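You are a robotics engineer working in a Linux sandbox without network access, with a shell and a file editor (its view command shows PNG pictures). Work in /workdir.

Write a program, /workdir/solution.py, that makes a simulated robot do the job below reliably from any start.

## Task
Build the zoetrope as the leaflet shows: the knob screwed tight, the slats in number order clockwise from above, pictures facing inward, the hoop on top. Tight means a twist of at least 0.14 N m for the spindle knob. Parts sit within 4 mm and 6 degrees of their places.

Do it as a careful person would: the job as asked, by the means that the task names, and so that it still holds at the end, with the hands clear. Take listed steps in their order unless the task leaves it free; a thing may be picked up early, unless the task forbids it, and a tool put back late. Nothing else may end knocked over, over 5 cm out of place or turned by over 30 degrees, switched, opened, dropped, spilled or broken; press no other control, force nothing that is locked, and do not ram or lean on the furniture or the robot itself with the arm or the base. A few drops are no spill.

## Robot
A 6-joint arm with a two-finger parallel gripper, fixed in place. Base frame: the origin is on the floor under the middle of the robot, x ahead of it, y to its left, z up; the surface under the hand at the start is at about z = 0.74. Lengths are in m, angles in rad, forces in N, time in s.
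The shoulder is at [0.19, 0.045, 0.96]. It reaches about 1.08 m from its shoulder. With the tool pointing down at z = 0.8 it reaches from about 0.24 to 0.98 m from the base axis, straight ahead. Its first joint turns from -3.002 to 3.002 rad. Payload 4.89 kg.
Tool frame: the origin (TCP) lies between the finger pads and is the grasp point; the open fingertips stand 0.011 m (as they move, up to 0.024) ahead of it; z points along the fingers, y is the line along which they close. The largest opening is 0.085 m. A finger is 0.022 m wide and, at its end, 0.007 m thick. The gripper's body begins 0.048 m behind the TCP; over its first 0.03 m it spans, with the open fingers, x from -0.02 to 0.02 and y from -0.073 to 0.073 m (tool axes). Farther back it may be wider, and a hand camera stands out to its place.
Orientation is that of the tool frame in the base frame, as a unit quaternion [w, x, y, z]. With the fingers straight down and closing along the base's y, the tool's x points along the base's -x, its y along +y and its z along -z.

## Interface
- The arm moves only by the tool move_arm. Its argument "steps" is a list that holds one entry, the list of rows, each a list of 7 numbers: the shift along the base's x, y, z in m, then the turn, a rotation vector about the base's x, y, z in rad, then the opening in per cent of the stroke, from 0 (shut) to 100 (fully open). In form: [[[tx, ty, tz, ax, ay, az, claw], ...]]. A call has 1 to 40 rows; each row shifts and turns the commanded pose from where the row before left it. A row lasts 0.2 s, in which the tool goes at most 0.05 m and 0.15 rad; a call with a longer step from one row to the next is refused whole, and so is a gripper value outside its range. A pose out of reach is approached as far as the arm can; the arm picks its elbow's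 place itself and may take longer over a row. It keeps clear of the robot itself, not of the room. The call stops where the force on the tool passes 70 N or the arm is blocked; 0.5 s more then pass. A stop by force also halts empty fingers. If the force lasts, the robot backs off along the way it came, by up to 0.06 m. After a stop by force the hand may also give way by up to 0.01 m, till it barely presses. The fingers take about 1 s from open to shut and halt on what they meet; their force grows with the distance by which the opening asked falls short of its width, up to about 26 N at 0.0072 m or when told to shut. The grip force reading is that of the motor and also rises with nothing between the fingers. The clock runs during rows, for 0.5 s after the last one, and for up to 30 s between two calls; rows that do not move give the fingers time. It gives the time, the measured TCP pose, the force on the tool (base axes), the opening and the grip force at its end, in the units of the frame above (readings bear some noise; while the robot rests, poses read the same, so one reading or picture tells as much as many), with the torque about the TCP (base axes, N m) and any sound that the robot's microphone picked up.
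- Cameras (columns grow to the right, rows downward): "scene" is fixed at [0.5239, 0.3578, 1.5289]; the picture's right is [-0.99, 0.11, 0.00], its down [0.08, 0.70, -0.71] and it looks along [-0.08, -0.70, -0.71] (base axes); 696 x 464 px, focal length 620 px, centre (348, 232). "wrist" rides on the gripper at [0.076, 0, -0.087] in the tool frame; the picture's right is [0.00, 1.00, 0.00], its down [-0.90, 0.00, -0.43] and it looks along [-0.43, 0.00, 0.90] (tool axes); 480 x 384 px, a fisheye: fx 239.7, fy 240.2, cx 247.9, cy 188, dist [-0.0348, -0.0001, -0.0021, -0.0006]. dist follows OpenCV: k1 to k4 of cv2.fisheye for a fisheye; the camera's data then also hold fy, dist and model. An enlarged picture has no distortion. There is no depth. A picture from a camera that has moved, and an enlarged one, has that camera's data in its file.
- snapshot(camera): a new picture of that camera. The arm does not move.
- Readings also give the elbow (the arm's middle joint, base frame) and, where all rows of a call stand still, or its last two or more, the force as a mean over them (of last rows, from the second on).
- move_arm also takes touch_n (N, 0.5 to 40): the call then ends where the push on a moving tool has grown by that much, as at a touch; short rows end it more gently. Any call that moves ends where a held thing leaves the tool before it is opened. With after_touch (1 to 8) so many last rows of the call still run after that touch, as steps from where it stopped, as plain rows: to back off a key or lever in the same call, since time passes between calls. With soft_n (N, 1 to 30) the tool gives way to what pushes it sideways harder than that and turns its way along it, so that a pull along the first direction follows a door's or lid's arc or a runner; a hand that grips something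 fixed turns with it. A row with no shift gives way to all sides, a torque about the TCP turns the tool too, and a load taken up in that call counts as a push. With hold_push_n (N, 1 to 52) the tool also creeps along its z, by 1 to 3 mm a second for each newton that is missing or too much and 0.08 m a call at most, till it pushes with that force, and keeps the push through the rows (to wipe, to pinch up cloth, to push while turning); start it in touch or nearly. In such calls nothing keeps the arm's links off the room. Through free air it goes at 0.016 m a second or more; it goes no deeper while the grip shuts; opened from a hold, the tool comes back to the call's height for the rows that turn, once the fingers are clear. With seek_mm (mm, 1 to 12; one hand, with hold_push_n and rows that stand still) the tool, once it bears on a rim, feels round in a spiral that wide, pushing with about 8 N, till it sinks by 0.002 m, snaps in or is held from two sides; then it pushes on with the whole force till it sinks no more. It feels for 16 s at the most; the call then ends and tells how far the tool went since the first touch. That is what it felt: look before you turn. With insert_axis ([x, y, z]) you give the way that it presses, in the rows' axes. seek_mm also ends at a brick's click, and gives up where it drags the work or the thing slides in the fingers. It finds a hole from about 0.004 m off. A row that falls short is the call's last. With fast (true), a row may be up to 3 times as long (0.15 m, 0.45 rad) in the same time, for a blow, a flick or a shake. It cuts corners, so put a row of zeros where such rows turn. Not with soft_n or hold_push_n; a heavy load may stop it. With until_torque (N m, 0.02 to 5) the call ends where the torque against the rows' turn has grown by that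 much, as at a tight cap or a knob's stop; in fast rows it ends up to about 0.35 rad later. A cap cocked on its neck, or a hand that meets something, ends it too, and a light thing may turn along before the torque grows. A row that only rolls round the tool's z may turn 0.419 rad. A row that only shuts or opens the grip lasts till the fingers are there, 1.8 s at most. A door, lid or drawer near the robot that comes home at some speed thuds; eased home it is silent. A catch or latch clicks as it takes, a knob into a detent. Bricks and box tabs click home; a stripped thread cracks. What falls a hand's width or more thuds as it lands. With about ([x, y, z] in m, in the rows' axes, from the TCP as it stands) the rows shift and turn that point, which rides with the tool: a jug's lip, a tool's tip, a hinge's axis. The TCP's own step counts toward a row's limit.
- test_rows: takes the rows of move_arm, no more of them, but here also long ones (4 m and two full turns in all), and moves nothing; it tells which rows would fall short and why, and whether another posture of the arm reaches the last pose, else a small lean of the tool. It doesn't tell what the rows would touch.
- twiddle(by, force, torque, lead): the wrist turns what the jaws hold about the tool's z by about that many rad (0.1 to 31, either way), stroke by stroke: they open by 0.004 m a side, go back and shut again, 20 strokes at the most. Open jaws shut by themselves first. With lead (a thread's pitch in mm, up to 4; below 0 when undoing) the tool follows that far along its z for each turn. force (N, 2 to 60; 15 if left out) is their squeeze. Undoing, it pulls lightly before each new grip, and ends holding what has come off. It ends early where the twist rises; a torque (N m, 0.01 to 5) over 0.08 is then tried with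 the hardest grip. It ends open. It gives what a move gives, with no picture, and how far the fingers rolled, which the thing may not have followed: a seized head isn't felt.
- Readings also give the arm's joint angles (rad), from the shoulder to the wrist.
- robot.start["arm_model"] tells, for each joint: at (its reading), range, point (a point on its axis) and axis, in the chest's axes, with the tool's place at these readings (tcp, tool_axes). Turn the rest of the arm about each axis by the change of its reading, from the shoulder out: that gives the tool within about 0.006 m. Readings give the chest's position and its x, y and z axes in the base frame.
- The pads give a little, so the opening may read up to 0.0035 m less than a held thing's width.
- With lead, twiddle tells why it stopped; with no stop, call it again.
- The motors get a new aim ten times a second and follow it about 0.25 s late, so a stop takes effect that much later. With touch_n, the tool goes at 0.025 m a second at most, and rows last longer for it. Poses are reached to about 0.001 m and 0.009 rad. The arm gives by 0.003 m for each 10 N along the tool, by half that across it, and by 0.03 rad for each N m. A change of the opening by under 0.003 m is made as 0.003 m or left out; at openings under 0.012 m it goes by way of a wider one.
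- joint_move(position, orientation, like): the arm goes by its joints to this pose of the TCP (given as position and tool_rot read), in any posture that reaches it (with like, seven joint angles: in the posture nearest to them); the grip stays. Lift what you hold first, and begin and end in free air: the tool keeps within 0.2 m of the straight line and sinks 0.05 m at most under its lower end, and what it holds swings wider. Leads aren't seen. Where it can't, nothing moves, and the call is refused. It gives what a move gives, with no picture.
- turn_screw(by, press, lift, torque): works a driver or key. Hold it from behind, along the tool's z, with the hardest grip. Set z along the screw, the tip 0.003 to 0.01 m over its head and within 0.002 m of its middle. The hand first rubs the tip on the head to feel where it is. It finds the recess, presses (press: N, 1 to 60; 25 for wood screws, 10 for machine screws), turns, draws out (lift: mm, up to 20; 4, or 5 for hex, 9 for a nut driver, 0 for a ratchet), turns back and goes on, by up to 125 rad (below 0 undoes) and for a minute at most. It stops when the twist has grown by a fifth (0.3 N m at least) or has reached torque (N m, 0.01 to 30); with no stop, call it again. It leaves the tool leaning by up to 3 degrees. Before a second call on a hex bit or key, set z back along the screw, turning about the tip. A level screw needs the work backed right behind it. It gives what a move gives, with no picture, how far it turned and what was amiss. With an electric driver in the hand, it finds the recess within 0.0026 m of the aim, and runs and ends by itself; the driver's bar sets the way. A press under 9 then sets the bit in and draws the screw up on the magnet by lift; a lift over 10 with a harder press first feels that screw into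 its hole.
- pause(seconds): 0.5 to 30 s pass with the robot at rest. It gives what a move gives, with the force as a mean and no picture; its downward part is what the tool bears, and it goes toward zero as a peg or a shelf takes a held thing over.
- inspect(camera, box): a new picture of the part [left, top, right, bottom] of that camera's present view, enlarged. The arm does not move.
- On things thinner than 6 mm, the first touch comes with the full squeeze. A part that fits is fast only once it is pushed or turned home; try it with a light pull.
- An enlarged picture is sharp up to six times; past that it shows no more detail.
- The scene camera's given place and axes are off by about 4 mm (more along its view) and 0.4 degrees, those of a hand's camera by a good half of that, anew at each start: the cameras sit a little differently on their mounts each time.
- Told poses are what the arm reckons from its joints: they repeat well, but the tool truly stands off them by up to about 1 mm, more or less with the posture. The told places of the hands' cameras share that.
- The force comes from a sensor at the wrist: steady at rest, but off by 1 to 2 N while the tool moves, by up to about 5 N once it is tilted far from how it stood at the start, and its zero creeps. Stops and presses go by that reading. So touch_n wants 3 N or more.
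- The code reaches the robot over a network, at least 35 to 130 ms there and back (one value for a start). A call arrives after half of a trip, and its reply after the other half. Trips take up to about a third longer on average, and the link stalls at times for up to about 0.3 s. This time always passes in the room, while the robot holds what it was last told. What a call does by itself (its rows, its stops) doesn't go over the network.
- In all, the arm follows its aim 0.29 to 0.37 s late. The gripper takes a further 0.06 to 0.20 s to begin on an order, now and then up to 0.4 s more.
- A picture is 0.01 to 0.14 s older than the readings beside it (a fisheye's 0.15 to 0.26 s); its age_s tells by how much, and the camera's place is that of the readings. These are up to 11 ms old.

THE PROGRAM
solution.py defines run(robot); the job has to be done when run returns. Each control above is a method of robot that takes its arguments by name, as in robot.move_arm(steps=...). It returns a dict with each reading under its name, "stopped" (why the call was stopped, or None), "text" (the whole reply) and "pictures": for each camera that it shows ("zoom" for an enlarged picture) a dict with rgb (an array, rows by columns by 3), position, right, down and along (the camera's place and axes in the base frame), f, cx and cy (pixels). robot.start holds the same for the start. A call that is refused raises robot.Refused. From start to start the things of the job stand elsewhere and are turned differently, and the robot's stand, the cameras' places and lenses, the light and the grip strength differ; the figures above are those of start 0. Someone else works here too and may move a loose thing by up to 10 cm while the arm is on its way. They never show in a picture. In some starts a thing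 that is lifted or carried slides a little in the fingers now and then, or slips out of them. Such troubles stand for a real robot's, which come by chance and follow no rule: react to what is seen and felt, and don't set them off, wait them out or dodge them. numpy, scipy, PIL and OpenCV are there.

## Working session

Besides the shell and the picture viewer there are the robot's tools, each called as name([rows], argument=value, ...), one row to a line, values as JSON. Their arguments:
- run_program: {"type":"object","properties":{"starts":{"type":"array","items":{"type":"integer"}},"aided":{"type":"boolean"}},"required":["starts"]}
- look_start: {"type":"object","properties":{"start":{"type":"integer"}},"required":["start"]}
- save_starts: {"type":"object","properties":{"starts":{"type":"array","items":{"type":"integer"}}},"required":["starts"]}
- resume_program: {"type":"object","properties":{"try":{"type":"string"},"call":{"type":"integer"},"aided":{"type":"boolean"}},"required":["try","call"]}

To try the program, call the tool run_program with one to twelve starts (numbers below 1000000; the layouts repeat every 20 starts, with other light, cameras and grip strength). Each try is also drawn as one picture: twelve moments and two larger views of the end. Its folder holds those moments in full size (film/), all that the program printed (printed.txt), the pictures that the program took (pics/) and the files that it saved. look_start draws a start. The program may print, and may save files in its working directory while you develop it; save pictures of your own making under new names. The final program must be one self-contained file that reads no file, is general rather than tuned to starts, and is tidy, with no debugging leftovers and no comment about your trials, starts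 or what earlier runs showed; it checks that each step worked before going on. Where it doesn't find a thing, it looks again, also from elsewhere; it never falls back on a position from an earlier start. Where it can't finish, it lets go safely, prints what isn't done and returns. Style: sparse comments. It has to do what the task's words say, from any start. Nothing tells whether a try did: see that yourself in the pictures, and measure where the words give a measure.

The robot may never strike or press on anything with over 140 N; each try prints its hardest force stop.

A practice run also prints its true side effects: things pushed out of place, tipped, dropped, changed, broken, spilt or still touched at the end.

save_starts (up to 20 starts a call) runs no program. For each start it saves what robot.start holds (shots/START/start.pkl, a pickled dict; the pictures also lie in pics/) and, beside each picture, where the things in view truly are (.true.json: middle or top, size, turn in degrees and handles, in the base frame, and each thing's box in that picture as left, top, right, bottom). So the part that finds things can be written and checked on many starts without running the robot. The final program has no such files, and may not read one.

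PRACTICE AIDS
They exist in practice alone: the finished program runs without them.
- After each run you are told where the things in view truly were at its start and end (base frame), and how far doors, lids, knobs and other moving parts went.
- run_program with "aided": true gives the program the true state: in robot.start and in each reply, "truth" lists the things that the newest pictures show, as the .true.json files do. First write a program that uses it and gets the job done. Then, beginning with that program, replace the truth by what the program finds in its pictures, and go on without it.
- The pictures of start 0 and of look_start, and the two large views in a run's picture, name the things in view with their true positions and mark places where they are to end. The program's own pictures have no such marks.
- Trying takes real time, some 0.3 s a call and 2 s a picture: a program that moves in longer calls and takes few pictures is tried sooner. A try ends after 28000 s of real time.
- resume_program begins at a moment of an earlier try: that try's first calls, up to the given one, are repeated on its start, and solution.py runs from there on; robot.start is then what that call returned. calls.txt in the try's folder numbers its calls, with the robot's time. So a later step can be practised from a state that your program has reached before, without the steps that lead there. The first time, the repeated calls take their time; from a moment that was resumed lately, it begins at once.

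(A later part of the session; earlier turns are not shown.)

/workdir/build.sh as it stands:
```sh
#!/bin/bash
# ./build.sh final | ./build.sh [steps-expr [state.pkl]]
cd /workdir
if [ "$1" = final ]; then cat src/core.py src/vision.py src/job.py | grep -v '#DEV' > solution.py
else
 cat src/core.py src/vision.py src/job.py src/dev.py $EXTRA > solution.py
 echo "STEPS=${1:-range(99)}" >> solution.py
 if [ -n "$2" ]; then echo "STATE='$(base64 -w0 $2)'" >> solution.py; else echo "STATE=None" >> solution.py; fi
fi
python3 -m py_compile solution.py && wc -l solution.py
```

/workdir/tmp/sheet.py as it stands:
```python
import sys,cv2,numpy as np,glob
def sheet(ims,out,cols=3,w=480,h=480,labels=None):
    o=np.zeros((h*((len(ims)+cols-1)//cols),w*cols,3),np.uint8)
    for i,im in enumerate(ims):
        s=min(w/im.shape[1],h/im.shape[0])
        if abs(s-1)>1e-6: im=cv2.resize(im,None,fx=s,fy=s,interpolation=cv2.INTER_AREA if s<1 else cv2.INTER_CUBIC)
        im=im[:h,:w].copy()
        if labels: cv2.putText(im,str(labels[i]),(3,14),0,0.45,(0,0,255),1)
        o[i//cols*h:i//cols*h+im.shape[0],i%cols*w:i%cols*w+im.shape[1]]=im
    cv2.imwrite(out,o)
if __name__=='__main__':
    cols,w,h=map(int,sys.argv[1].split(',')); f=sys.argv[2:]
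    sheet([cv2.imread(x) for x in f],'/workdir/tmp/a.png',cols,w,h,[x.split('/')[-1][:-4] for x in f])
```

```bash
cd /workdir; sed -n 520,1045p src/job.py
```

```text
        if not found or found[0][2] > DRUM_FACE + 0.003:
            raise Trouble("it is not seen on its seat")
        self.drum, self.base, self.yaw = at_height(found[0], DRUM_FACE), at_height(found[0], BASE_RIM), found[2]

    def fingers(self):
        """A box round each finger."""
        arm = self.arm
        return [(arm.p + arm.R @ [0, s * (arm.width / 2 + 0.012), -0.025], arm.R, np.array([0.013, 0.0135, 0.05])) for s in (1, -1)]

    def set_knob(self):
        """Sees to it that the knob is on the thread; gives the height of its foot."""
        height = self.unsure and self.on_seat(KNOB, (KNOB_START + KNOB_TIGHT) / 2, 0.007)
        if not height:
            self.fetch_ring(KNOB, KNOB_START)
            self.release(0.004)
        return height or KNOB_START

    def tighten_knob(self):
        arm, tips = self.arm, KNOB.height / 2 - KNOB.depth + fingertip(2 * KNOB.radius)
        height, R = self.set_knob(), down(bearing_of(self.base))
        if NO_TWIDDLE: return self.move((at_height(arm.p, SPINDLE_TIP + 0.045), arm.R), step=0.02)  #DEV
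        self.move((at_height(self.base, arm.p[2]), R), (at_height(self.base, height + tips), R), step=0.02)
        self.line_up(np.zeros(3), self.base)
        for _ in range(6):
            arm.read(self.robot.twiddle(by=25, force=15, torque=TWIST, lead=1.25))
            arm.aim, arm.claw = (arm.p, arm.R), 100 * arm.width / STROKE
            note('twiddle', arm.reply['fingers rolled'], arm.reply['stopped'], np.round(arm.p - at_height(self.base, tips), 4), arm.width)  #DEV
            if "torque asked for" in (arm.reply["stopped"] or ""):
                break
        else:
            raise Trouble("the knob does not come tight")
        arm.grip(2 * KNOB.radius + 0.012)
        self.move((at_height(arm.p, SPINDLE_TIP + 0.045), arm.R), step=0.02)
        if not self.on_seat(KNOB, KNOB_TIGHT):
            raise Trouble("it is not seen screwed down")

    # The slats

    def face_rack(self, centre, facing):
        """A picture of the slats from their picture side."""
        for back in (0.09, 0.14, 0.2):
            poses = self.route(at_height(centre + back * heading(facing), 1.03), down(facing + np.pi, -2.5 * (back - 0.09)), 0.98)
            if poses:
                self.move(*poses, step=0.08, rest=True, opening=STROKE)
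                return self.look(around(at_height(centre, 0.793), 0.17))
        raise Trouble("the arm cannot face the rack")

    def locate_rack(self, places):
        """Finds the rack by the slats in these places; gives a picture of them, or None."""
        near = self.rack[0] if self.rack else self.hoop + 0.1 * unit(self.hoop * [1, 1, 0])
        for tile in [near] + self.tiles(near)[:5]:
            tile = at_height(tile, 0.79)
            score, centre, facing = rough_rack(Plan(self.overlook(tile, 0.36), self.grounds, tile, 0.4))
            note('rough rack', round(score, 2), centre, round(facing, 2))  #DEV
            if score > 0.25:
                view = self.face_rack(centre, facing)
                centre, facing, slats = fit_rack(view, *search_rack(view, centre, facing, places), places)
                if np.median([share for *_, share in slats.values()]) > 0.6:
                    self.rack = centre, facing
                    self.tall = self.tall[np.any(np.abs((self.tall - centre) @ slat_axes(facing))[:, :2] > [0.25, 0.13], 1)]
                    return view

    def read_rack(self):
        """Reads which number stands in which place, and makes the slot nearest to the rack the first."""
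        view = self.locate_rack(range(12))
        if not view:
            raise Trouble("the rack is not to be seen")
        scores = np.array([number_scores(view, foot, axes) for foot, axes, _ in fit_rack(view, *self.rack, range(12))[2].values()])
        places, numbers = linear_sum_assignment(-scores)
        note('rack', self.rack, numbers + 1, np.round(scores[places, numbers].min(), 2))  #DEV
        if np.median(scores[places, numbers]) < 0.55:
            raise Trouble("the numbers cannot be read")
        self.places = dict(zip(numbers, places))
        self.yaw = self.station() + wrap(12 * (self.yaw - self.station())) / 12

    def free_places(self):
        return [place for place in range(12) if place not in self.places.values()]

    def station(self):
        """The side of the drum at which the slats go in."""
        return bearing_of(self.rack[0] + 0.08 * heading(self.rack[1]) - self.drum)

    def in_rack(self, k, view):
        """The foot and the axes of slat k, checked by its number; None if it is not in its place."""
        *rack, slats = fit_rack(view, *self.rack, list(self.places.values()))
        foot, axes, share = slats[self.places[k]]
        scores = number_scores(view, foot, axes)
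        note('slat', k + 1, np.round(foot, 4), round(share, 2), round(scores[k], 2), np.round((rack[0] - self.rack[0])[:2] * 1e3, 1))  #DEV
        if share > 0.55 and scores[k] > max(0.5, scores.max() - 0.1):
            self.rack = tuple(rack)
            return foot, slat_axes(rack[1])

    def sight_slat(self, k):
        found = k in self.places and self.in_rack(k, self.face_rack(*self.rack))
        if not found and k in self.places and k not in self.strays:
            view = self.locate_rack(list(self.places.values()))
            found = view and self.in_rack(k, view)
        return found or self.stand_up(k)

    def examine_slat(self, k, near):
        """Looks at near(height) from two sides, and again where that leaves doubt; the foot and the axes of slat k if it is there."""
        yaw = bearing_of(self.drum - near(0.77))
        for spread in (0.8, 0.5):
            views = self.stereo(near(0.77), 0.08, OVER_SPINDLE, yaw + np.array([spread, -spread, 0, 1.6, -1.6, 3]), 0.04)
            if len(views) < 2:
                return None
            foot, axes, sure = max((find_slat(views, k, near, reach) for reach in (0.018, 0.042)), key=lambda found: found[2])
            centre = foot + SLAT[2] / 2 * axes[:, 2]
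            note('loose', np.round(centre, 4), np.round(axes[2], 3), round(sure, 2))  #DEV
            if sure < 0.22 or sure > 0.45 and apart(centre, near(centre[2])) < 0.025:
                break
            near = partial(at_height, centre)
            if abs(axes[2, 1]) < 0.5:
                yaw += wrap(2 * (bearing_of(axes[:, 1]) - yaw)) / 2
        if sure < 0.37:
            return None
        self.strays[k] = centre
        self.places.pop(k, None)
        i = np.argmax(np.abs(axes[2]))
        if abs(axes[2, i]) > np.cos(0.045):
            axes = turn(swing(axes[:, i] * axes[2, i], UP)) @ axes
        lowest = centre[2] - depth_of(axes)
        lifts = [floor - lowest for floor in FLOORS if abs(floor - lowest) < 0.003]
        return centre + sum(lifts) * UP - SLAT[2] / 2 * axes[:, 2], axes

    def views_round(self, place):
        """Pictures of a place from above and slantwise from chance sides, then of the table farther off; each with its middle."""
        for tile in [place] + sorted([*around(self.drum, 0.2)[::2], self.rack[0], self.hoop], key=lambda p: apart(p, place)):
            middle = at_height(tile, MAT)
            yield self.overlook(middle, 0.22), middle
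            if tile is place:
                yaws = self.dice.uniform(0, 2 * np.pi) + np.arange(4) * np.pi / 2
                yield from ((view, middle) for view in self.stereo(middle, 0.17, OVER_ALL, yaws, 0.08))

    def seek_slat(self, k):
        """Looks for a slat where it was last, then round about."""
        last = self.strays.get(k, self.rack[0])
        found = self.examine_slat(k, partial(at_height, last))
        if found:
            return found
        for view, middle in self.views_round(last):
            for spot in slat_spots(view, middle, 0.22)[:12]:
                foot, axes, sure = find_slat([view], k, partial(view.onto, spot), 0.012)
                found = sure > 0.42 and self.examine_slat(k, partial(view.onto, slat_box(foot, axes)[0]))
                if found:
                    return found
        raise Trouble("it is not to be seen")

    def best_pose(self, options, height):
        """Of (cost, position, axes, ...), the cheapest that the arm reaches, room and strain counted in; less its cost."""
        costs = [cost + 3 * self.crowding(p, R) + self.arm.strain(p, R) for cost, p, R, *_ in options]
        for i in np.argsort(costs)[:40]:
            p, R = options[i][1:3]
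            if self.can_approach(p, R, height):
                note('pose', round(costs[i], 2), 'lean', round(np.arcsin(R[2, 0]), 2), 'crowd', round(self.crowding(p, R), 2), np.round(p, 3))  #DEV
                return options[i][1:]
        raise Trouble("the arm finds no pose for it")

    def parkings(self, grip):
        """Poses that stand the held slat in a free place of the rack; cheap ones are roomy and easy to reach."""
        options = []
        for place, back in product(self.free_places(), (0, np.pi)):
            R = slat_axes(self.rack[1] + back) @ grip[1].T
            p = rack_place(*self.rack, place) - R @ grip[0]
            from_outside, crowding = R[:, 2] @ heading(self.rack[1] + np.pi * (place // 6)) < 0.1, self.crowding(p, R)
            if -R[2, 2] > np.cos(MOST_LEAN) and crowding < (1.2 if from_outside else 0.3) and abs(self.arm.wrist(p, R)) < WRIST_RANGE:
                options.append((crowding + 5 * abs(apart(p - 0.242 * R[:, 2], [0, 0]) - 0.68), p, R))
        return sorted(options, key=lambda option: option[0])

    def can_park(self, grip):
        by_edges_near_top = abs(grip[1][1, 0]) > 0.9 and grip[0] @ grip[1][:, 2] < -0.04
        return by_edges_near_top and any(self.can_approach(p, R, OVER_SLATS) for _, p, R in self.parkings(grip)[:5])

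    def fallen_grasps(self, foot, axes, i):
        """Poses with room that take a fallen slat along its axis i; cheap ones let the hand park it."""
        under = -np.sign((UP + 0.3 * unit((foot - self.drum) * [1, 1, 0])) @ axes[:, 1 - i]) * axes[:, 1 - i]
        for flip, slant in product((0, np.pi), np.arange(-23, 24) / 10):
            R = axes @ down(flip + (1 - i) * np.pi / 2, slant)
            corner = fingertip(SLAT[i]) * R[:, 2] + 0.011 * np.sign(under @ R[:, 0]) * R[:, 0]
            for along in 0.015 * np.arange(5, 0, -1):
                p = foot + along * axes[:, 2] + (SLAT[1 - i] / 2 + 0.0005) * under - corner
                ahead = (foot + SLAT[2] / 2 * axes[:, 2] - p) @ R[:, 2]
                if min(under @ R[:, 2] + 0.1, ahead, -R[2, 2] - np.cos(MOST_LEAN)) > 0 and self.crowding(p, R) < 0.3:
                    parks = self.can_park(((foot - p) @ R, R.T @ axes))
                    yield 0.5 * (R[2, 2] - along / 0.075) + 0.3 * abs(slant) * parks + 3 * (not parks), p, R
                    break

    def face_place(self, place, grip):
        """Holds the slat over a free place and sights both in one picture: the grip anew, and the slat's due foot and axes."""
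        arm, top = self.arm, at_height(rack_place(*self.rack, place), RACK_TOP)
        back = np.pi * (arm.R @ grip[1][:, 1] @ heading(self.rack[1]) < 0)
        for beyond in (0.004, 0.008, 0.002, 0.006):
            R = slat_axes(self.rack[1] + back) @ grip[1].T
            self.move((top + 0.02 * UP + beyond * unit(R[:, 2] * [1, 1, 0]) - R @ grip[0], R), step=0.02, rest=True)
            self.check_held()
            view = self.look(around(top, 0.06), around(top + 0.09 * UP, 0.02))
            foot, axes, share = fit_gripped_slat(view, arm.p, arm.R, grip)
            boxes = [slat_box(rack_place(*self.rack, i), slat_axes(self.rack[1])) for i in self.places.values()]
            centre, facing, found = fit_free_places(view, *self.rack, self.free_places(), boxes + [slat_box(foot, axes), *self.fingers()])
            note('place', place, np.round((centre - at_height(self.rack[0], RACK_TOP)) * 1e3, 1), round(facing - self.rack[1], 3), round(found, 2))  #DEV
            if share > 0.5:
                grip = (foot - arm.p) @ arm.R, arm.R.T @ axes
                if found > 0.45 and axes[2, 2] > np.cos(0.06):
                    self.rack = at_height(centre, MAT), facing
                    return grip, rack_place(centre, facing, place) - SLOT_DEEP * UP, slat_axes(facing + back)
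        raise Trouble("its place in the rack is not clear")

    def park(self, k, grip):
        """Stands the held slat in the rack; gives its foot and axes."""
        p, R = self.best_pose(self.parkings(grip), OVER_SLATS)
        place = min(range(12), key=lambda i: apart(rack_place(*self.rack, i), p + R @ grip[0]))
        self.travel(p + 0.035 * UP, R, OVER_SLATS)
        foot, axes = self.insert(grip, partial(self.face_place, place))
        self.release(0.06)
        self.strays[k] = foot
        return at_height(foot, MAT), axes

    def lay_down(self, grip, place):
        """Lays the held slat there, its top end within easy reach; held by its faces, it is left to tip flat."""
        options, slant = [], 0.9 * grip[1][1, 1]
        for facing, lean in product(np.arange(24) * np.pi / 12, (np.pi / 2, -np.pi / 2)):
            for axes in (slat_axes(facing, lean) @ turn(s * slant * UP) for s in (1, -1)):
                R, centre = axes @ grip[1].T, place + (depth_of(axes) + 0.001) * UP
                if -R[2, 2] > np.cos(MOST_LEAN):
                    cost = 5 * abs(apart(place + 0.15 * axes[:, 2], [0, 0]) - 0.6) + self.dice.uniform(0, 0.2)
                    options.append((cost, centre - SLAT[2] / 2 * axes[:, 2] - R @ grip[0], R))
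        p, R = self.best_pose(options, OVER_SLATS)
        self.travel(p + 0.012 * UP, R, OVER_SLATS)
        self.check_held()
        self.arm.feel(p, R, 4, 0.003)
        self.release(0.05)

    def room(self, points, floor):
        """How far these points are from whatever stops a slat that slides on this floor, and from the table's edge."""
        things = self.things()[:, :3]
        if floor < MAT - 0.003:
            things = np.vstack([things, [at_height(p, 0.028) for p in self.rack[0] + RACK_MAT @ slat_axes(self.rack[1]).T]])
        room = (np.linalg.norm(points[..., None, :2] - things[:, :2], axis=-1) - things[:, 2]).min(-1)
        room = np.minimum(room, 0.29 - (points - self.rack[0]) @ heading(self.rack[1]))
        return np.minimum(np.minimum(room, 3 * room), 0.08)

    def drags(self, foot, axes):
        """Poses that press the shut fingers' lowest edge on a slat, with the way to draw it; a little chance makes tries differ."""
        ways, floor = 0.06 * heading(np.arange(24) * np.pi / 12), slat_box(foot, axes)[0][2] - depth_of(axes)
        for across, along in product((-0.008, 0.008), (0.015, 0.045, 0.075)):
            spot = foot + axes @ [across, 0, along] + SLAT[1] / 2 * UP
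            room = np.mean([self.room(spot + share * ways, floor) for share in (0.6, 1, 1.3)], 0)
            best = np.argsort(-room)[:5]
            for yaw, back in product(np.arange(8) * np.pi / 4, [UP] + tilts(0.3, 8) + tilts(0.6, 12)):
                R = turn(swing(UP, back)) @ down(yaw)
< truncated lines 251-253 >
...i, clash)
                                     for i, clash in zip(best, clashes[0] + clashes[1:]))
                yield cost - back[2] + self.dice.uniform(0, 0.3), p, R, ways[i], clash

    def drag_out(self, foot, axes):
        """Draws a slat into the open; gives about where it then is."""
        arm = self.arm
        p, R, way, clash = self.best_pose(sorted(self.drags(foot, axes), key=lambda drag: drag[0])[:100], OVER_SPINDLE)
        if self.places and clash > 0.4 and apart(p, self.drum) > 0.075:
            raise Blocked("the other slats hem it in")
        self.travel(p - 0.035 * R[:, 2], R, opening=0)
        arm.feel(p - 0.008 * UP, R, 4, 0.003)
        note('drag', np.round((arm.p - p) * 1e3, 1), np.round(arm.force, 1), np.round(way, 3), round(clash, 2))  #DEV
        arm.send(arm.still(3) + arm.rows([(arm.aim[0] + way, R)], 0.005, 0.1), hold_push_n=5, insert_axis=[0, 0, -1])
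        note('dragged', np.round((arm.p - p) * 1e3, 1), np.round(arm.force, 1))  #DEV
        self.move((arm.p + 0.03 * UP, R), step=0.01)
        return slat_box(foot, axes)[0] + 0.7 * way

    def stand_up(self, k):
        """Finds a slat that is not in the rack and gets it to stand; gives its foot and axes."""
        others = [place for j, place in self.strays.items() if j != k and j not in self.standing]
        spare = max([self.spare, *around(self.spare, 0.105)], key=lambda p: min([0.095] + [apart(p, place) for place in others]))
        barred = False
        for _ in range(5):
            foot, axes = self.seek_slat(k)
            if axes[2, 2] > 0.95 and (foot[2] > DRUM_FACE - 0.02 or apart(foot, self.drum) > DRUM_RADIUS + 0.05):
                return foot, axes
            i = int(abs(axes[2, 0]) > 0.7)
            grasps = [] if barred else list(self.fallen_grasps(foot, axes, i))
            if not grasps:
                self.strays[k], barred = self.drag_out(foot, axes), False
                continue
            p, R = self.best_pose(grasps, OVER_SPINDLE)
            parks = self.can_park(((foot - p) @ R, R.T @ axes))
            if self.places and not parks and i == 0 and apart(self.strays[k], spare) < 0.005:
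                raise Blocked("no free place of the rack is in reach")
            try:
                p, R = self.take(p, R, SLAT[i] + 0.007, SLAT[i], deeper=0.004)
            except Trouble:
                self.let_go()
                barred = True
                continue
            aside = p + 0.025 * UP + 0.04 * unit((p - self.drum) * [1, 1, 0]), R
            if apart(p, self.drum) < 0.18 and foot[2] < DRUM_FACE - 0.01 and self.arm.reaches(aside):
                self.move(aside, step=0.015)
            grip = (foot - p) @ R * [1, 0, 1], R.T @ axes
            if parks:
                return self.park(k, grip)
            self.lay_down(grip, spare)
            self.strays[k] = spare
        raise Trouble("it cannot be stood up")

    def slat_pose(self, grip, angle, out, over):
        """The pose that holds a slat by the drum, so far out from its slots and over its face; grip is its foot and axes in the tool frame."""
        R = slat_axes(angle + np.pi) @ grip[1].T
        return self.drum + (SLOT_CIRCLE + out) * heading(angle) + over * UP - R @ grip[0], R

    def take_slat(self, k):
        foot, axes = self.sight_slat(k)
        angle = self.yaw - k * np.pi / 6
        for lean, flip in [(lean, flip) for lean in (0, 0.2, -0.2, 0.35, -0.35, 0.5, -0.5) for flip in (0, np.pi)]:
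            R = axes @ down(flip, lean)
            p = foot + (SLAT[2] - 0.012) * axes[:, 2] - 0.012 * R[:, 2]
            grip = (foot - p) @ R, R.T @ axes
            rolls = [self.arm.wrist(*self.slat_pose(grip, angle + d, 0, 0)) for d in (-0.1, 0.2, 0.5, 0.8)]
            poses = np.abs(rolls).max() < WRIST_RANGE and self.route(p + 0.1 * UP, R, OVER_SPINDLE)
            if poses and self.arm.reaches(*poses, (p, R)):
                break
        else:
            raise Trouble("it is out of reach")
        self.move(*poses, step=0.08, opening=0.02)
        p1, R1 = self.take(p, R, 0.02, SLAT[1], 0)
        self.move((p + 0.1 * UP, R), step=0.03)
        note('lean', lean, round(flip))  #DEV
        return (foot - p1) @ R1 * [1, 0, 1] + [0, grip[0][1], 0], grip[1]

    def bring_slat(self, grip, angle):
        """Carries the slat out by the rack's front to the side of the drum; over the drum only where that is in the way."""
        start, turned = self.arm.aim
        p, R = self.slat_pose(grip, angle, 0.035, 0.025)
        ahead = (start - self.rack[0]) @ heading(self.rack[1])
        if abs(ahead) < 0.05 and apart(start, self.rack[0]) < 0.15:
            start = start + (0.075 - ahead) * heading(self.rack[1])
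        if min(apart(start + s * (p - start), self.drum) for s in np.linspace(0, 0.9, 10)) < 0.1:
            start = at_height(start, p[2] + 0.075)
        self.move((start, turned), (at_height(p, max(start[2], p[2])), R), (p, R))

    def face_slot(self, k, grip):
        """Holds the slat beside its slot and sights both in one picture: the grip anew, and the slat's due foot and axes."""
        arm = self.arm
        for _ in range(3):
            self.move(self.slat_pose(grip, self.yaw - k * np.pi / 6, 0.01, 0.02), step=0.02, rest=True)
            self.check_held()
            foot, axes = arm.p + arm.R @ grip[0], arm.R @ grip[1]
            view = self.look(around(self.drum + 0.03 * unit((foot - self.drum) * [1, 1, 0]), 0.07))
            foot, axes, share = fit_held_slat(view, foot, axes)
            if share > 0.5:
                grip = (foot - arm.p) @ arm.R, arm.R.T @ axes
            boxes = [slat_box(*slot_place(self.drum, self.yaw, j)) for j in self.standing]
            boxes += [slat_box(foot, axes), (self.drum + 0.018 * UP, np.eye(3), np.array([0.017, 0.017, 0.02])), *self.fingers()]
            centre, yaw, slot, found = sight_slot(view, self.drum, self.yaw, k, boxes)
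            note('drum', np.round((centre - self.drum) * 1e3, 2), round(wrap(yaw - self.yaw), 3))  #DEV
            if found > 0.5:
                near, self.yaw, self.drum = abs(yaw - self.yaw) < 0.08, yaw, at_height((self.drum + centre) / 2, DRUM_FACE)
                if near:
                    return grip, slot, slot_place(centre, yaw, k)[1]
        raise Trouble("its slot is not clear")

    def insert(self, grip, sight):
        """Lines the slat's foot up just over the slot that sight(grip) finds and lowers it in; where it lands beside, looks again."""
        arm = self.arm
        for across, inward in NUDGES:
            grip, slot, upright = sight(grip)
            over, R = slot + upright @ [across, inward, SLOT_DEEP + 0.003], upright @ grip[1].T
            self.move((over + 0.012 * UP - R @ grip[0], R))
            arm.feel(over - R @ grip[0], R, 4)
            self.line_up(grip[0], over, upright, (0.0005, 0.0003))
            was = (arm.p + arm.R @ grip[0] - slot) @ upright  #DEV
            arm.feel(arm.aim[0] + (slot[2] + 0.0015 - (arm.p + arm.R @ grip[0])[2]) * UP, R, 4, 0.002)
            short = (arm.p + arm.R @ grip[0] - slot)[2]
            note('insert', np.round(was * 1e3, 2), np.round((arm.p + arm.R @ grip[0] - slot) @ upright * 1e3, 2), np.round(arm.force, 1))  #DEV
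            self.check_held()
            if short < 0.004:
                return slot, upright
            self.move((arm.p + 0.015 * UP, R), step=0.01)
            if short > 0.009:
                grip = grip[0] - (short - 0.0075) * grip[1][:, 2], grip[1]
        raise Trouble("it does not go into its slot")

    def turn_drum(self, angle):
        """Turns the drum by the slat that the fingers still hold."""
        p, R = self.arm.aim
        turns = [turn(a * UP) for a in np.linspace(0, angle, int(abs(angle) / 0.08) + 2)[1:]]
        self.move(*[(self.drum + T @ (p - self.drum), T @ R) for T in turns])
        self.yaw += angle

    def set_slat(self, k):
        if self.unsure:
            self.count_slats()
        if k in self.standing:
            return
        try:
            grip = self.take_slat(k)
            self.bring_slat(grip, self.yaw - k * np.pi / 6)
            self.insert(grip, partial(self.face_slot, k))
        finally:
            if self.taken:
                self.strays[k] = self.taken[0] if self.arm.width > 0.002 else self.arm.p
        self.places.pop(k, None)
        self.taken = self.arm.p, self.arm.R, self.taken[2]
        if (k + 1) % 12 not in self.standing:
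            self.turn_drum(np.clip(wrap(self.station() - self.yaw + (k + 1) * np.pi / 6), 0, 0.8))
        self.release(0.05)
        foot, axes = slot_place(self.drum, self.yaw, k)
        proud, share = fit_standing_slat(self.look(around(foot + SLAT[2] * UP, 0.03)), foot, axes)
        if share < 0.4 or proud > 0.005:
            raise Trouble("it is not seen to stand in its slot")
        self.standing.add(k)

    def count_slats(self):
        """Looks which slots hold a slat, allowing that the drum has turned."""
        way = bearing_of(self.drum)
        self.travel(at_height(self.drum + CAMERA_AT[0] * heading(way), 1.05), down(way), rest=True, opening=STROKE)
        yaw, filled = standing_slats(self.look(around(at_height(self.drum, SLAT_TOP), 0.1)), self.drum)
        due = np.array([k in self.standing for k in range(12)])
        turns = yaw - np.arange(12) * np.pi / 6
        best = max(range(12), key=lambda j: np.roll(filled, -j) @ due - 0.1 * abs(wrap(turns[j] - self.yaw)))
        note('count', filled * 1, round(wrap(turns[best] - self.yaw), 3))  #DEV
        self.yaw, self.standing = turns[best], set(np.flatnonzero(np.roll(filled, -best)))
        self.places = {k: place for k, place in self.places.items() if k not in self.standing}
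        self.unsure = False

    def complete_slats(self):
        """Counts the slats in the drum and sets those that had to be left."""
        self.count_slats()
        for k in range(12):
            self.set_slat(k)

    # The hoop

    def sight_hoop(self):
        for tile in [None, self.hoop] + self.tiles(self.hoop):
            if tile is not None:
                hoops = self.find_large(self.overlook(tile, 0.26), tile, 0.3)[2]
                if not hoops:
                    continue
                self.hoop = hoops[0]
            view, top = self.overlook(self.hoop, 0.12, 0.97), at_height(self.hoop, MAT + HOOP_HEIGHT)
            top += search([view], lambda _: join(circle(top, HOOP_OUTER), circle(top, HOOP_INNER)), 0.03, 0.002)[1]
            top, axis, share = fit_circle([view], top, UP, HOOP_OUTER, [0.005, 0.005, 0.004, 0.02, 0.02], (8, 4, 2, 2))
            note('hoop', top, np.round(axis, 3), round(share, 2))  #DEV
            if share > 0.6:
                self.hoop = top
                return top, axis
        raise Trouble("the hoop is not to be seen")

    def hoop_on_drum(self):
        """The top and the axis of the hoop if it is on the slats."""
        due = at_height(self.drum, SLAT_TOP + HOOP_LID)
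        views = self.stereo(due, 0.11, due[2] + 0.16, bearing_of(due) + np.array([1.3, -1.3, 0]))
        if not views:
            raise Trouble("the arm cannot look there")
        top = due + search(views, lambda _: circle(due, HOOP_OUTER), 0.02, 0.002)[1]
        top, axis, share = fit_circle(views, top, UP, HOOP_OUTER, [0.005, 0.005, 0.005, 0.05, 0.05], (16, 8, 4, 2, 2))
        note('hoop on', np.round((top - due) * 1e3, 1), np.round(axis, 3), round(share, 2))  #DEV
        return (top, axis) if share > 0.5 else None

    def lay_hoop(self, top, axis):
        arm, wall, seat = self.arm, HOOP_OUTER - HOOP_INNER, SLAT_TOP + HOOP_LID
        self.hoop, frame = top, turn(swing(UP, axis))
        options = []
        for angle, side in product(np.arange(12) * np.pi / 6, (1, -1)):
            p = top + frame @ ((HOOP_OUTER - wall / 2) * heading(angle) + (fingertip(wall) + 0.0015 - HOOP_HEIGHT) * UP)
            options.append((-min(0.15, apart(p, self.rack[0])) * 5 - 5 * p[2], p, frame @ down(angle + side * np.pi / 2)))
        grip = self.in_hand(top, axis, self.take(*self.best_pose(options, OVER_SPINDLE), wall + 0.018, wall))
        self.base = at_height(self.drum, BASE_RIM)
        yaw = self.carry_over(grip, seat + 0.035, seat)
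        top, axis = self.in_room(grip)
        view = self.look(around(top, 0.095))
        top, axis, share = fit_circle([view], top, axis, HOOP_OUTER, [0.004, 0.004, 0.004, 0.05, 0.05], (20, 10, 5, 3, 2))
        note('in hand', np.round((self.in_hand(top, axis)[0] - grip[0]) * 1e3, 1), np.round(axis @ self.arm.R - grip[1], 3), round(share, 2))  #DEV
        if share > 0.35:
            grip = self.in_hand(top, axis)
        self.move(self.over_spindle(grip, yaw, seat + 0.016), rest=True)
        self.line_up(grip[0], self.drum)
        arm.feel(arm.aim[0] - 0.0155 * UP, arm.aim[1], 4, 0.003)
        note('hoop down', np.round((self.in_room(grip)[0] - at_height(self.base, seat)) * 1e3, 1), np.round(arm.force, 1))  #DEV
        self.release(0.04)

    def set_hoop(self):
        found = self.unsure and self.hoop_on_drum()
        for _ in range(3):
            self.lay_hoop(*(found or self.sight_hoop()))
            found = self.hoop_on_drum()
            if found and apart(found[0], self.drum) < 0.0028 and found[0][2] < SLAT_TOP + HOOP_LID + 0.0025 and found[1][2] > np.cos(0.03):
                return
        raise Trouble("it does not sit on the slats")


def run(robot):
    job = Job(robot)
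    slats = [(f"slat {k + 1}", partial(job.set_slat, k)) for k in range(12)]
    steps = [("finding the parts", job.get_bearings),
             ("the column", partial(job.stack_ring, COLUMN, 0.7575)),
             ("the lower collar", partial(job.stack_ring, COLLAR, 0.7875)),
             ("the bearing", partial(job.stack_ring, BEARING, 0.7955)),
             ("the drum floor", job.stack_drum),
             ("the upper collar", partial(job.stack_ring, COLLAR, 0.834)),
             ("the knob", job.tighten_knob),
             ("reading the slats' numbers", job.read_rack),
             *slats,
             *slats,
             ("the full round of slats", job.complete_slats),
             ("the hoop", job.set_hoop)]
    steps, slats = dev_steps(job, steps, slats)  #DEV
    for i, (name, step) in enumerate(steps):
        can_wait = (name, step) in slats
        for _ in range(4 if can_wait else 6):
            try:
                note('==', name, round(job.arm.reply['clock']))  #DEV
                step()
                job.unsure = False
                break
            except (Trouble, robot.Refused) as trouble:
                print(f"Trouble with {name}: {trouble}")
                note('TROUBLE', trouble)  #DEV
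                job.let_go()
                if can_wait and isinstance(trouble, Blocked):
                    break
        else:
            if not can_wait:
                print("Not done:", ", ".join(dict.fromkeys(name for name, _ in steps[i:])))
                return
    print("The zoetrope is built.")
```

```bash
cd /workdir; cat src/x_drop3.py; cat src/dev.py; cat src/x.py; cat tmp/n.sh; nproc; ls runs | tail -20
```

```text
NO_TWIDDLE=True
DROPS={0:1.0,1:.85,3:.75,4:1.2}
_bring=Job.bring_slat
def bring_slat(self,grip,angle):
    k=round(wrap(self.yaw-angle)/(np.pi/6))%12; arm=self.arm
    if k not in DROPS: return _bring(self,grip,angle)
    s=DROPS.pop(k)
    if s>1:
        _bring(self,grip,angle); self.move(self.slat_pose(grip,angle,0.018,0.02)); arm.grip(0.02)
    else:
        def cut(*poses,**o):
            rows=arm.rows(poses,0.048,0.36); d=np.cumsum([np.hypot(r[0],r[1]) for r in rows]); n=int(np.searchsorted(d,s*d[-1]-1e-9))
            for r in rows[max(n-1,0):]: r[6]=24.
            arm.claw=24.; arm.send(rows[:n+2],fast=True); return True
        arm.go=cut; _bring(self,grip,angle); del arm.go
    arm.grip(0); raise Trouble('dropped on purpose')
Job.bring_slat=bring_slat
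LIMIT=1500
import pickle,time
np.set_printoptions(suppress=True,linewidth=200,precision=4)
_LOG=[]; _N=[0,0]; _T0=time.time()
def note(*a):
    _LOG.append(f'[c{_N[0]} p{_N[1]}] '+' '.join(str(x) for x in a)); open('notes.txt','a').write(_LOG[-1]+'\n')
_SEEN=set(); LIMIT=9999; NO_TWIDDLE=False
class _End(Exception): pass
_run=run
def run(robot):
    try: _run(robot)
    except _End: print('limit')
class _Robot:
    def __init__(s,r): s.r=r; s.start=r.start; s.Refused=r.Refused
    def __getattr__(s,k):
        f=getattr(s.r,k)
        def g(**a):
            if _N[0]>=LIMIT: raise _End()
            _N[0]+=1; o=f(**a); _N[1]+=k in('inspect','snapshot')
            if o.get('stopped') and 'touch_n' not in a and 'seek_mm' not in a and k!='twiddle': note('STOPPED',k,o['stopped'])
            return o
        return g
def dev_steps(job,steps,slats):
    job.robot=job.arm.robot=_Robot(job.robot); out=[]
    if STATE:
        import base64; d=pickle.loads(base64.b64decode(STATE)); d['spots']=[Spot(p,{[x for x in LOOKS if x.name==k][0]:v for k,v in c.items()},e) for p,c,e in d['spots']]; job.__dict__.update(d)
    for i,(n,f) in enumerate(steps):
        def g(f=f,i=i):
            d={k:v for k,v in job.__dict__.items() if k not in('robot','arm')}; d['spots']=[(s.place,{k.name:v for k,v in s.costs.items()},s.examined) for s in d['spots']]
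            pickle.dump(d,open(f'state{i}'+'r'*(i in _SEEN)+'.pkl','wb')); _SEEN.add(i); f()
        if i in STEPS: out.append((n,g))
    return out,[s for s in out if s[0].startswith("slat ")]
NO_TWIDDLE=True
#!/bin/bash
# condensed notes of a run
for d in /workdir/runs/$1*; do echo "=== $(basename $d)"; grep -v '] pic' $d/notes.txt | grep -v "${2:-spots\|\] slot \|\] drum \[\|\] lean\|\] held\|\] slat \|grasp\|\] grip\|== slat\|\] stands\|\] fix\|tip - rim\|in hand\|\] lower\|rack\|\] seek}" | sed 's/  */ /g; s/^\[c\([0-9]*\) p\([0-9]*\)\]/\1,\2/' | cut -c1-100; done
2
042_start129
043_start129
044_start129
045_start129
046_start129
047_start129
048_start129
049_start129
050_start129
051_start129
052_start129
053_start80
053_start97
054_start81
054_start82
054_start86
054_start89
056_start89
057_start203
057_start229
```

```bash
cd /workdir; cat runs/054_start82/printed.txt | head -40; grep -n "" runs/054_start82/calls.txt | wc -l
```

```text
Trouble with slat 8: it is not seen to stand in its slot
Trouble with slat 12: stopped in row 3: the held thing left the tool; the commanded pose is now the measured one
Trouble with slat 12: it is not to be seen
Trouble with slat 12: it is not to be seen
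Trouble with slat 12: it is not to be seen
Trouble with slat 12: it is not to be seen
Trouble with slat 12: it is not to be seen
Trouble with slat 12: it is not to be seen
Trouble with slat 12: it is not to be seen
Trouble with slat 12: it is not to be seen
Trouble with slat 12: it is not to be seen
Trouble with slat 12: it is not to be seen
Trouble with slat 12: it is not to be seen
Trouble with the full round of slats: it is not to be seen
Trouble with the full round of slats: it is not to be seen
Trouble with the full round of slats: it is not to be seen
Trouble with the full round of slats: it is not to be seen
Trouble with the full round of slats: it is not to be seen
Trouble with the full round of slats: it is not to be seen
Not done: the full round of slats, the hoop
1157
```

```bash
cd /workdir; sed 's/^DROPS=.*/DROPS={0:.2,1:.5}/; s/^LIMIT=.*/LIMIT=260/' src/x_drop3.py > src/x_drop4.py; EXTRA=src/x_drop4.py ./build.sh 'range(7,11)' runs/042_start129/state7.pkl
```

```text
1991 solution.py
```

resume_program(try="042_start129", call=188, aided=true)

```text
start 129: the program ran to its end; ended at 594 s after 260 calls; force stops 0; side effects: none; picture: runs/058_start129/film.png
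truly, at the start (base frame, m): wooden column middle [0.499, -0.441, 0.763], turned 103.0 degrees; brass collar middle [0.624, -0.247, 0.752], turned -70.0 degrees; ball bearing middle [0.614, -0.408, 0.744], turned -8.0 degrees; drum floor middle [0.439, -0.24, 0.762], turned 49.0 degrees; brass collar middle [0.196, -0.37, 0.744], turned 76.0 degrees; picture slat middle [0.134, -0.762, 0.793], turned -132.0 degrees; picture slat middle [0.122, -0.692, 0.793], turned -132.0 degrees; picture slat middle [0.074, -0.829, 0.793], turned -132.0 degrees; picture slat middle [0.003, -0.826, 0.793], turned -132.0 degrees; picture slat middle [0.063, -0.759, 0.793], turned -132.0 degrees; picture slat middle [0.104, -0.796, 0.793], turned -132.0 degrees; picture slat middle [0.152, -0.658, 0.793], turned -132.0 degrees; picture slat middle [0.163, -0.728, 0.793], turned -132.0 degrees; picture slat middle [0.033, -0.793, 0.793], turned -132.0 degrees; picture slat middle [0.044, -0.863, 0.793], turned -132.0 degrees; picture slat middle [0.092, -0.725, 0.793], turned -132.0 degrees
truly, at the end (base frame, m): brass collar middle [0.26, -0.48, 0.838], turned -34.0 degrees; drum floor middle [0.26, -0.48, 0.819], turned 45.0 degrees; picture slat middle [0.24, -0.552, 0.854], turned 164.0 degrees; picture slat middle [0.44, -0.238, 0.75], turned -177.0 degrees; picture slat middle [0.076, -0.829, 0.793], turned -132.0 degrees; picture slat middle [0.005, -0.825, 0.793], turned -132.0 degrees; picture slat middle [0.065, -0.759, 0.793], turned -132.0 degrees; picture slat middle [0.106, -0.795, 0.793], turned -132.0 degrees; picture slat middle [0.155, -0.658, 0.793], turned -132.0 degrees; picture slat middle [0.166, -0.729, 0.793], turned -132.0 degrees; picture slat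 middle [0.035, -0.792, 0.793], turned -132.0 degrees; picture slat middle [0.046, -0.862, 0.793], turned -132.0 degrees; picture slat middle [0.095, -0.725, 0.793], turned -132.0 degrees; picture slat middle [0.196, -0.695, 0.793], turned -132.0 degrees; top hoop middle [-0.082, -0.628, 0.755], turned -56.0 degrees; spindle knob middle [0.261, -0.481, 0.858], turned 135.0 degrees
Trouble with slat 1: dropped on purpose
Trouble with slat 2: dropped on purpose
Trouble with slat 2: it is not to be seen
limit
```

```bash
cd /workdir; tmp/n.sh 058 'zzzz\|spots'; ls runs/058_start129/pics | tr '\n' ' '
```

```text
=== 058_start129
0,0 == reading the slats' numbers 239
3,1 rough rack 0.69 [ 0.0877 -0.7532 0.748 ] 2.42
6,2 rack (array([ 0.0975, -0.7594, 0.748 ]), np.float64(2.4195941182083702)) [ 4 9 5 11 2 7 10 3 6 1
6,2 == slat 1 244
9,3 slat 1 [ 0.1328 -0.7605 0.748 ] 1.0 0.91 [-0.2 0.1]
16,3 grip 0.0039 [-0. 0.1 -0.7] [-0.5 1. 0.5]
18,3 lean 0 0
20,3 TROUBLE dropped on purpose
23,3 == slat 1 260
26,4 slots [0.57 0.6 0.65 0.74 0.76 0.77 0.7 0.7 0.68 0.61 0.64 0.62]
26,4 count [0 0 0 0 0 0 0 0 0 0 0 0] 0.001
29,5 slat 1 [ 0.1336 -0.7602 0.748 ] 1.0 0.9 [ 0.4 -0. ]
36,5 grip 0.0039 [ 0.3 -0.1 -0.2] [-0.9 1.8 0.4]
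38,5 lean 0 0
41,6 held [-0.86 -0.44 0.55 -0.89 -8.09] 1.0
41,6 slot [ 0.01 -0.02] [-0. 0.] 1.0
41,6 drum [-0.36 0.41 -0.03] -0.001
45,6 insert [ 0.28 -0.06 14.51] [0. 0.12 1.8 ] [1.6 0.6 2. ]
49,7 stands [ 0.49 0.12 -2.56] 0.79
49,7 == slat 2 290
52,8 slat 2 [ 0.1219 -0.6909 0.748 ] 1.0 0.9 [ 0.2 -0.4]
59,8 grip 0.0039 [ 0.3 -0.3 -0.9] [-0.7 1.2 0.2]
61,8 lean 0 0
63,8 TROUBLE dropped on purpose
66,8 == slat 2 307
69,9 slots [ 0.58 0.57 0.62 0.7 -0.34 0.72 0.77 0.75 0.7 0.64 0.59 0.6 ]
69,9 count [0 0 0 0 1 0 0 0 0 0 0 0] -0.01
72,10 slat 2 [ 0.1244 -0.6888 0.748 ] 0.36 0.11 [ 0.3 -0.3]
79,12 loose [ 0.1323 -0.6128 0.785 ] [-0.947 0.29 0.136] 0.13
113,21 TROUBLE it is not to be seen
115,21 ASTRAY [ 0.8 -1.4 -1.2] {}
116,21 == slat 2 454
119,22 slots [ 0.58 0.58 0.62 0.7 -0.35 0.7 0.76 0.75 0.69 0.62 0.58 0.6 ]
119,22 count [0 0 0 0 1 0 0 0 0 0 0 0] 0.0
122,23 slat 2 [ 0.1212 -0.6926 0.748 ] 0.5 0.08 [ 0.4 -0.4]
129,25 loose [ 0.1325 -0.6128 0.7852] [-0.948 0.287 0.135] 0.13
144,30 loose [ 0.033 -0.6827 0.7539] [ 0.999 -0.015 -0.031] 0.45
150,30 pose 6.18 lean 1.07 crowd 0.23 [-0.006 -0.708 0.758]
157,30 met [ 1.9 -1.7 -21. ] [ 6.1 0.7 -3.7] [0.44, -0.19, 0.24]
166,32 loose [ 0.0409 -0.6797 0.76 ] [ 0.989 0.002 -0.145] 0.46
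168,32 pose -0.35 lean 0.0 crowd 0.0 [ 0.042 -0.679 0.778]
171,32 drag [ 0.3 0.5 27.1] [0.1 1. 0.7] [0.042 0.042 0. ] 0.0
172,32 dragged [41.8 41.8 27.2] [-1.5 0.2 3.6]
173,32 ASTRAY [-0.7 -0.8 -1.7] {}
181,34 loose [ 0.0648 -0.6606 0.7741] [0.98 0.003 0.197] 0.23
187,36 loose [ 0.0664 -0.6618 0.7637] [1. 0.001 0.01 ] 0.82
189,36 pose 2.56 lean -0.23 crowd 0.02 [ 0.087 -0.648 0.774]
193,36 grip 0.0039 [ 0.7 -0.9 -0. ] [-0.8 1.1 0.6]
196,36 pose 0.86 lean -0.18 crowd 0.22 [ 0.443 -0.215 0.77 ]
207,38 loose [ 0.4384 -0.2385 0.7502] [-0.026 1. -0.004] 0.75
216_zoom.json 216_zoom.png 219_zoom.json 219_zoom.png 223_zoom.json 223_zoom.png 226_zoom.json 226_zoom.png 244_zoom.json 244_zoom.png 247_zoom.json 247_zoom.png 260_zoom.json 260_zoom.png 269_zoom.json 269_zoom.png 272_zoom.json 272_zoom.png 290_zoom.json 290_zoom.png 293_zoom.json 293_zoom.png 297_zoom.json 297_zoom.png 300_zoom.json 300_zoom.png 304_zoom.json 304_zoom.png 307_zoom.json 307_zoom.png 311_zoom.json 311_zoom.png 315_zoom.json 315_zoom.png 318_zoom.json 318_zoom.png 322_zoom.json 322_zoom.png 332_zoom.json 332_zoom.png 336_zoom.json 336_zoom.png 339_zoom.json 339_zoom.png 346_zoom.json 346_zoom.png 349_zoom.json 349_zoom.png 353_zoom.json 353_zoom.png 356_zoom.json 356_zoom.png 359_zoom.json 359_zoom.png 363_zoom.json 363_zoom.png 366_zoom.json 366_zoom.png 369_zoom.json 369_zoom.png 372_zoom.json 372_zoom.png 392_zoom.json 392_zoom.png 395_zoom.json 395_zoom.png 408_zoom.json 408_zoom.png 411_zoom.json 411_zoom.png 414_zoom.json 414_zoom.png 417_zoom.json 417_zoom.png 435_zoom.json 435_zoom.png 438_zoom.json 438_zoom.png 
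```

```bash
cd /workdir; P=runs/058_start129/pics; python3 tmp/sheet.py 4,400,400 $P/260_zoom.png $P/272_zoom.png $P/290_zoom.png $P/293_zoom.png $P/297_zoom.png $P/300_zoom.png $P/304_zoom.png $P/332_zoom.png $P/336_zoom.png $P/339_zoom.png $P/346_zoom.png $P/349_zoom.png; grep -n "def slat_spots" -A48 src/vision.py; grep -n "def find_slat" -A45 src/vision.py
```

```text
449:def slat_spots(view, near, reach):
450-    """Places where something like a slat lies, the likeliest first."""
451-    shifts, centre = level_grid(reach, 0.004), at_height(near, MAT)
452-    poses = [axes for a in np.arange(24) * np.pi / 24 for axes in lying_axes(a)]
453-    scores = np.max([agreement(view, slat_outline(centre + (depth_of(axes) - 0.002) * UP, axes, view.p), shifts, 0.004) for axes in poses], 0)
454-    field = scores.reshape(round(len(scores) ** 0.5), -1)
455-    peaks = np.flatnonzero(field == cv2.dilate(field, np.ones((13, 13))))
456-    return centre + shifts[peaks[np.argsort(-scores[peaks])]]
457-
458-
459-def find_slat(views, k, near, reach):
460-    """The foot and axes of slat k, which lies, leans or stands about near(height), and how surely it is that."""
461-    def guess(floor, axes):
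462-        centre = near(floor + depth_of(axes))
463-        score, shift = search(views, lambda view: slat_outline(centre, axes, view.p), reach, reach / 6)
464-        return score, centre + shift, axes
465-
466-    turns = np.arange(36) * np.pi / 18
467-    poses = [slat_axes(a, lean) for a in turns for lean in (1.35, 1.05, 0.75, 0.45)]
468-    poses += [axes for a in turns[:18] for axes in (slat_axes(a), *lying_axes(a))]
469-    guesses = [guess(floor, axes) for floor in FLOORS for axes in poses]
470-    best = None, None, -1.0
471-    for _, centre, axes in sorted(guesses, key=lambda g: -g[0])[:10]:
472-        scale = views[0].f / np.linalg.norm(centre - views[0].p)
473-        x, share = fit(views, lambda x, view: slat_outline(x[:3], turn(x[3:]) @ axes, view.p), [*centre, 0, 0, 0],
474-                       [0.003] * 3 + [0.1] * 3, (round(0.004 * scale), round(0.002 * scale), 3, 2, 2), BRIGHTER)
475-        for flip in ([1, 1, 1], [-1, -1, 1], [-1, 1, -1], [1, -1, -1]):
476-            turned = turn(x[3:]) @ axes * flip
477-            foot = x[:3] - SLAT[2] / 2 * turned[:, 2]
478-            scores = np.max([number_scores(view, foot, turned) for view in views], 0)
479-            sure = share * (2 * scores[k] - scores.max())
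480-            best = max(best, (foot, turned, sure), key=lambda b: b[2])
481-    return best
482-
483-
484-def hidden(points, eye, boxes):
485-    """Which points lie behind any of these boxes, each a middle, axes and half sides."""
486-    behind = np.zeros(len(points), bool)
487-    for middle, axes, half in boxes:
488-        start, way = (points - middle) @ axes, (eye - points) @ axes + 1e-12
489-        enter, leave = np.sort([(-half - start) / way, (half - start) / way], 0)
490-        behind |= np.maximum(enter.max(1), 0) < np.minimum(leave.min(1), 1)
491-    return behind
492-
493-
494-def slat_box(foot, axes):
495-    return foot + SLAT[2] / 2 * axes[:, 2], axes, SLAT / 2
496-
497-
459:def find_slat(views, k, near, reach):
460-    """The foot and axes of slat k, which lies, leans or stands about near(height), and how surely it is that."""
461-    def guess(floor, axes):
462-        centre = near(floor + depth_of(axes))
463-        score, shift = search(views, lambda view: slat_outline(centre, axes, view.p), reach, reach / 6)
464-        return score, centre + shift, axes
465-
466-    turns = np.arange(36) * np.pi / 18
467-    poses = [slat_axes(a, lean) for a in turns for lean in (1.35, 1.05, 0.75, 0.45)]
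468-    poses += [axes for a in turns[:18] for axes in (slat_axes(a), *lying_axes(a))]
469-    guesses = [guess(floor, axes) for floor in FLOORS for axes in poses]
470-    best = None, None, -1.0
471-    for _, centre, axes in sorted(guesses, key=lambda g: -g[0])[:10]:
472-        scale = views[0].f / np.linalg.norm(centre - views[0].p)
473-        x, share = fit(views, lambda x, view: slat_outline(x[:3], turn(x[3:]) @ axes, view.p), [*centre, 0, 0, 0],
474-                       [0.003] * 3 + [0.1] * 3, (round(0.004 * scale), round(0.002 * scale), 3, 2, 2), BRIGHTER)
475-        for flip in ([1, 1, 1], [-1, -1, 1], [-1, 1, -1], [1, -1, -1]):
476-            turned = turn(x[3:]) @ axes * flip
477-            foot = x[:3] - SLAT[2] / 2 * turned[:, 2]
478-            scores = np.max([number_scores(view, foot, turned) for view in views], 0)
479-            sure = share * (2 * scores[k] - scores.max())
480-            best = max(best, (foot, turned, sure), key=lambda b: b[2])
481-    return best
482-
483-
484-def hidden(points, eye, boxes):
485-    """Which points lie behind any of these boxes, each a middle, axes and half sides."""
486-    behind = np.zeros(len(points), bool)
487-    for middle, axes, half in boxes:
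488-        start, way = (points - middle) @ axes, (eye - points) @ axes + 1e-12
489-        enter, leave = np.sort([(-half - start) / way, (half - start) / way], 0)
490-        behind |= np.maximum(enter.max(1), 0) < np.minimum(leave.min(1), 1)
491-    return behind
492-
493-
494-def slat_box(foot, axes):
495-    return foot + SLAT[2] / 2 * axes[:, 2], axes, SLAT / 2
496-
497-
498-def slot_place(centre, yaw, slot):
499-    """The foot and the axes of a slat that stands in this slot, counted clockwise."""
500-    angle = yaw - slot * np.pi / 6
501-    return centre + SLOT_CIRCLE * heading(angle) - SLOT_DEEP * UP, slat_axes(angle + np.pi)
502-
503-
504-def sight_slot(view, centre, yaw, slot, boxes):
```

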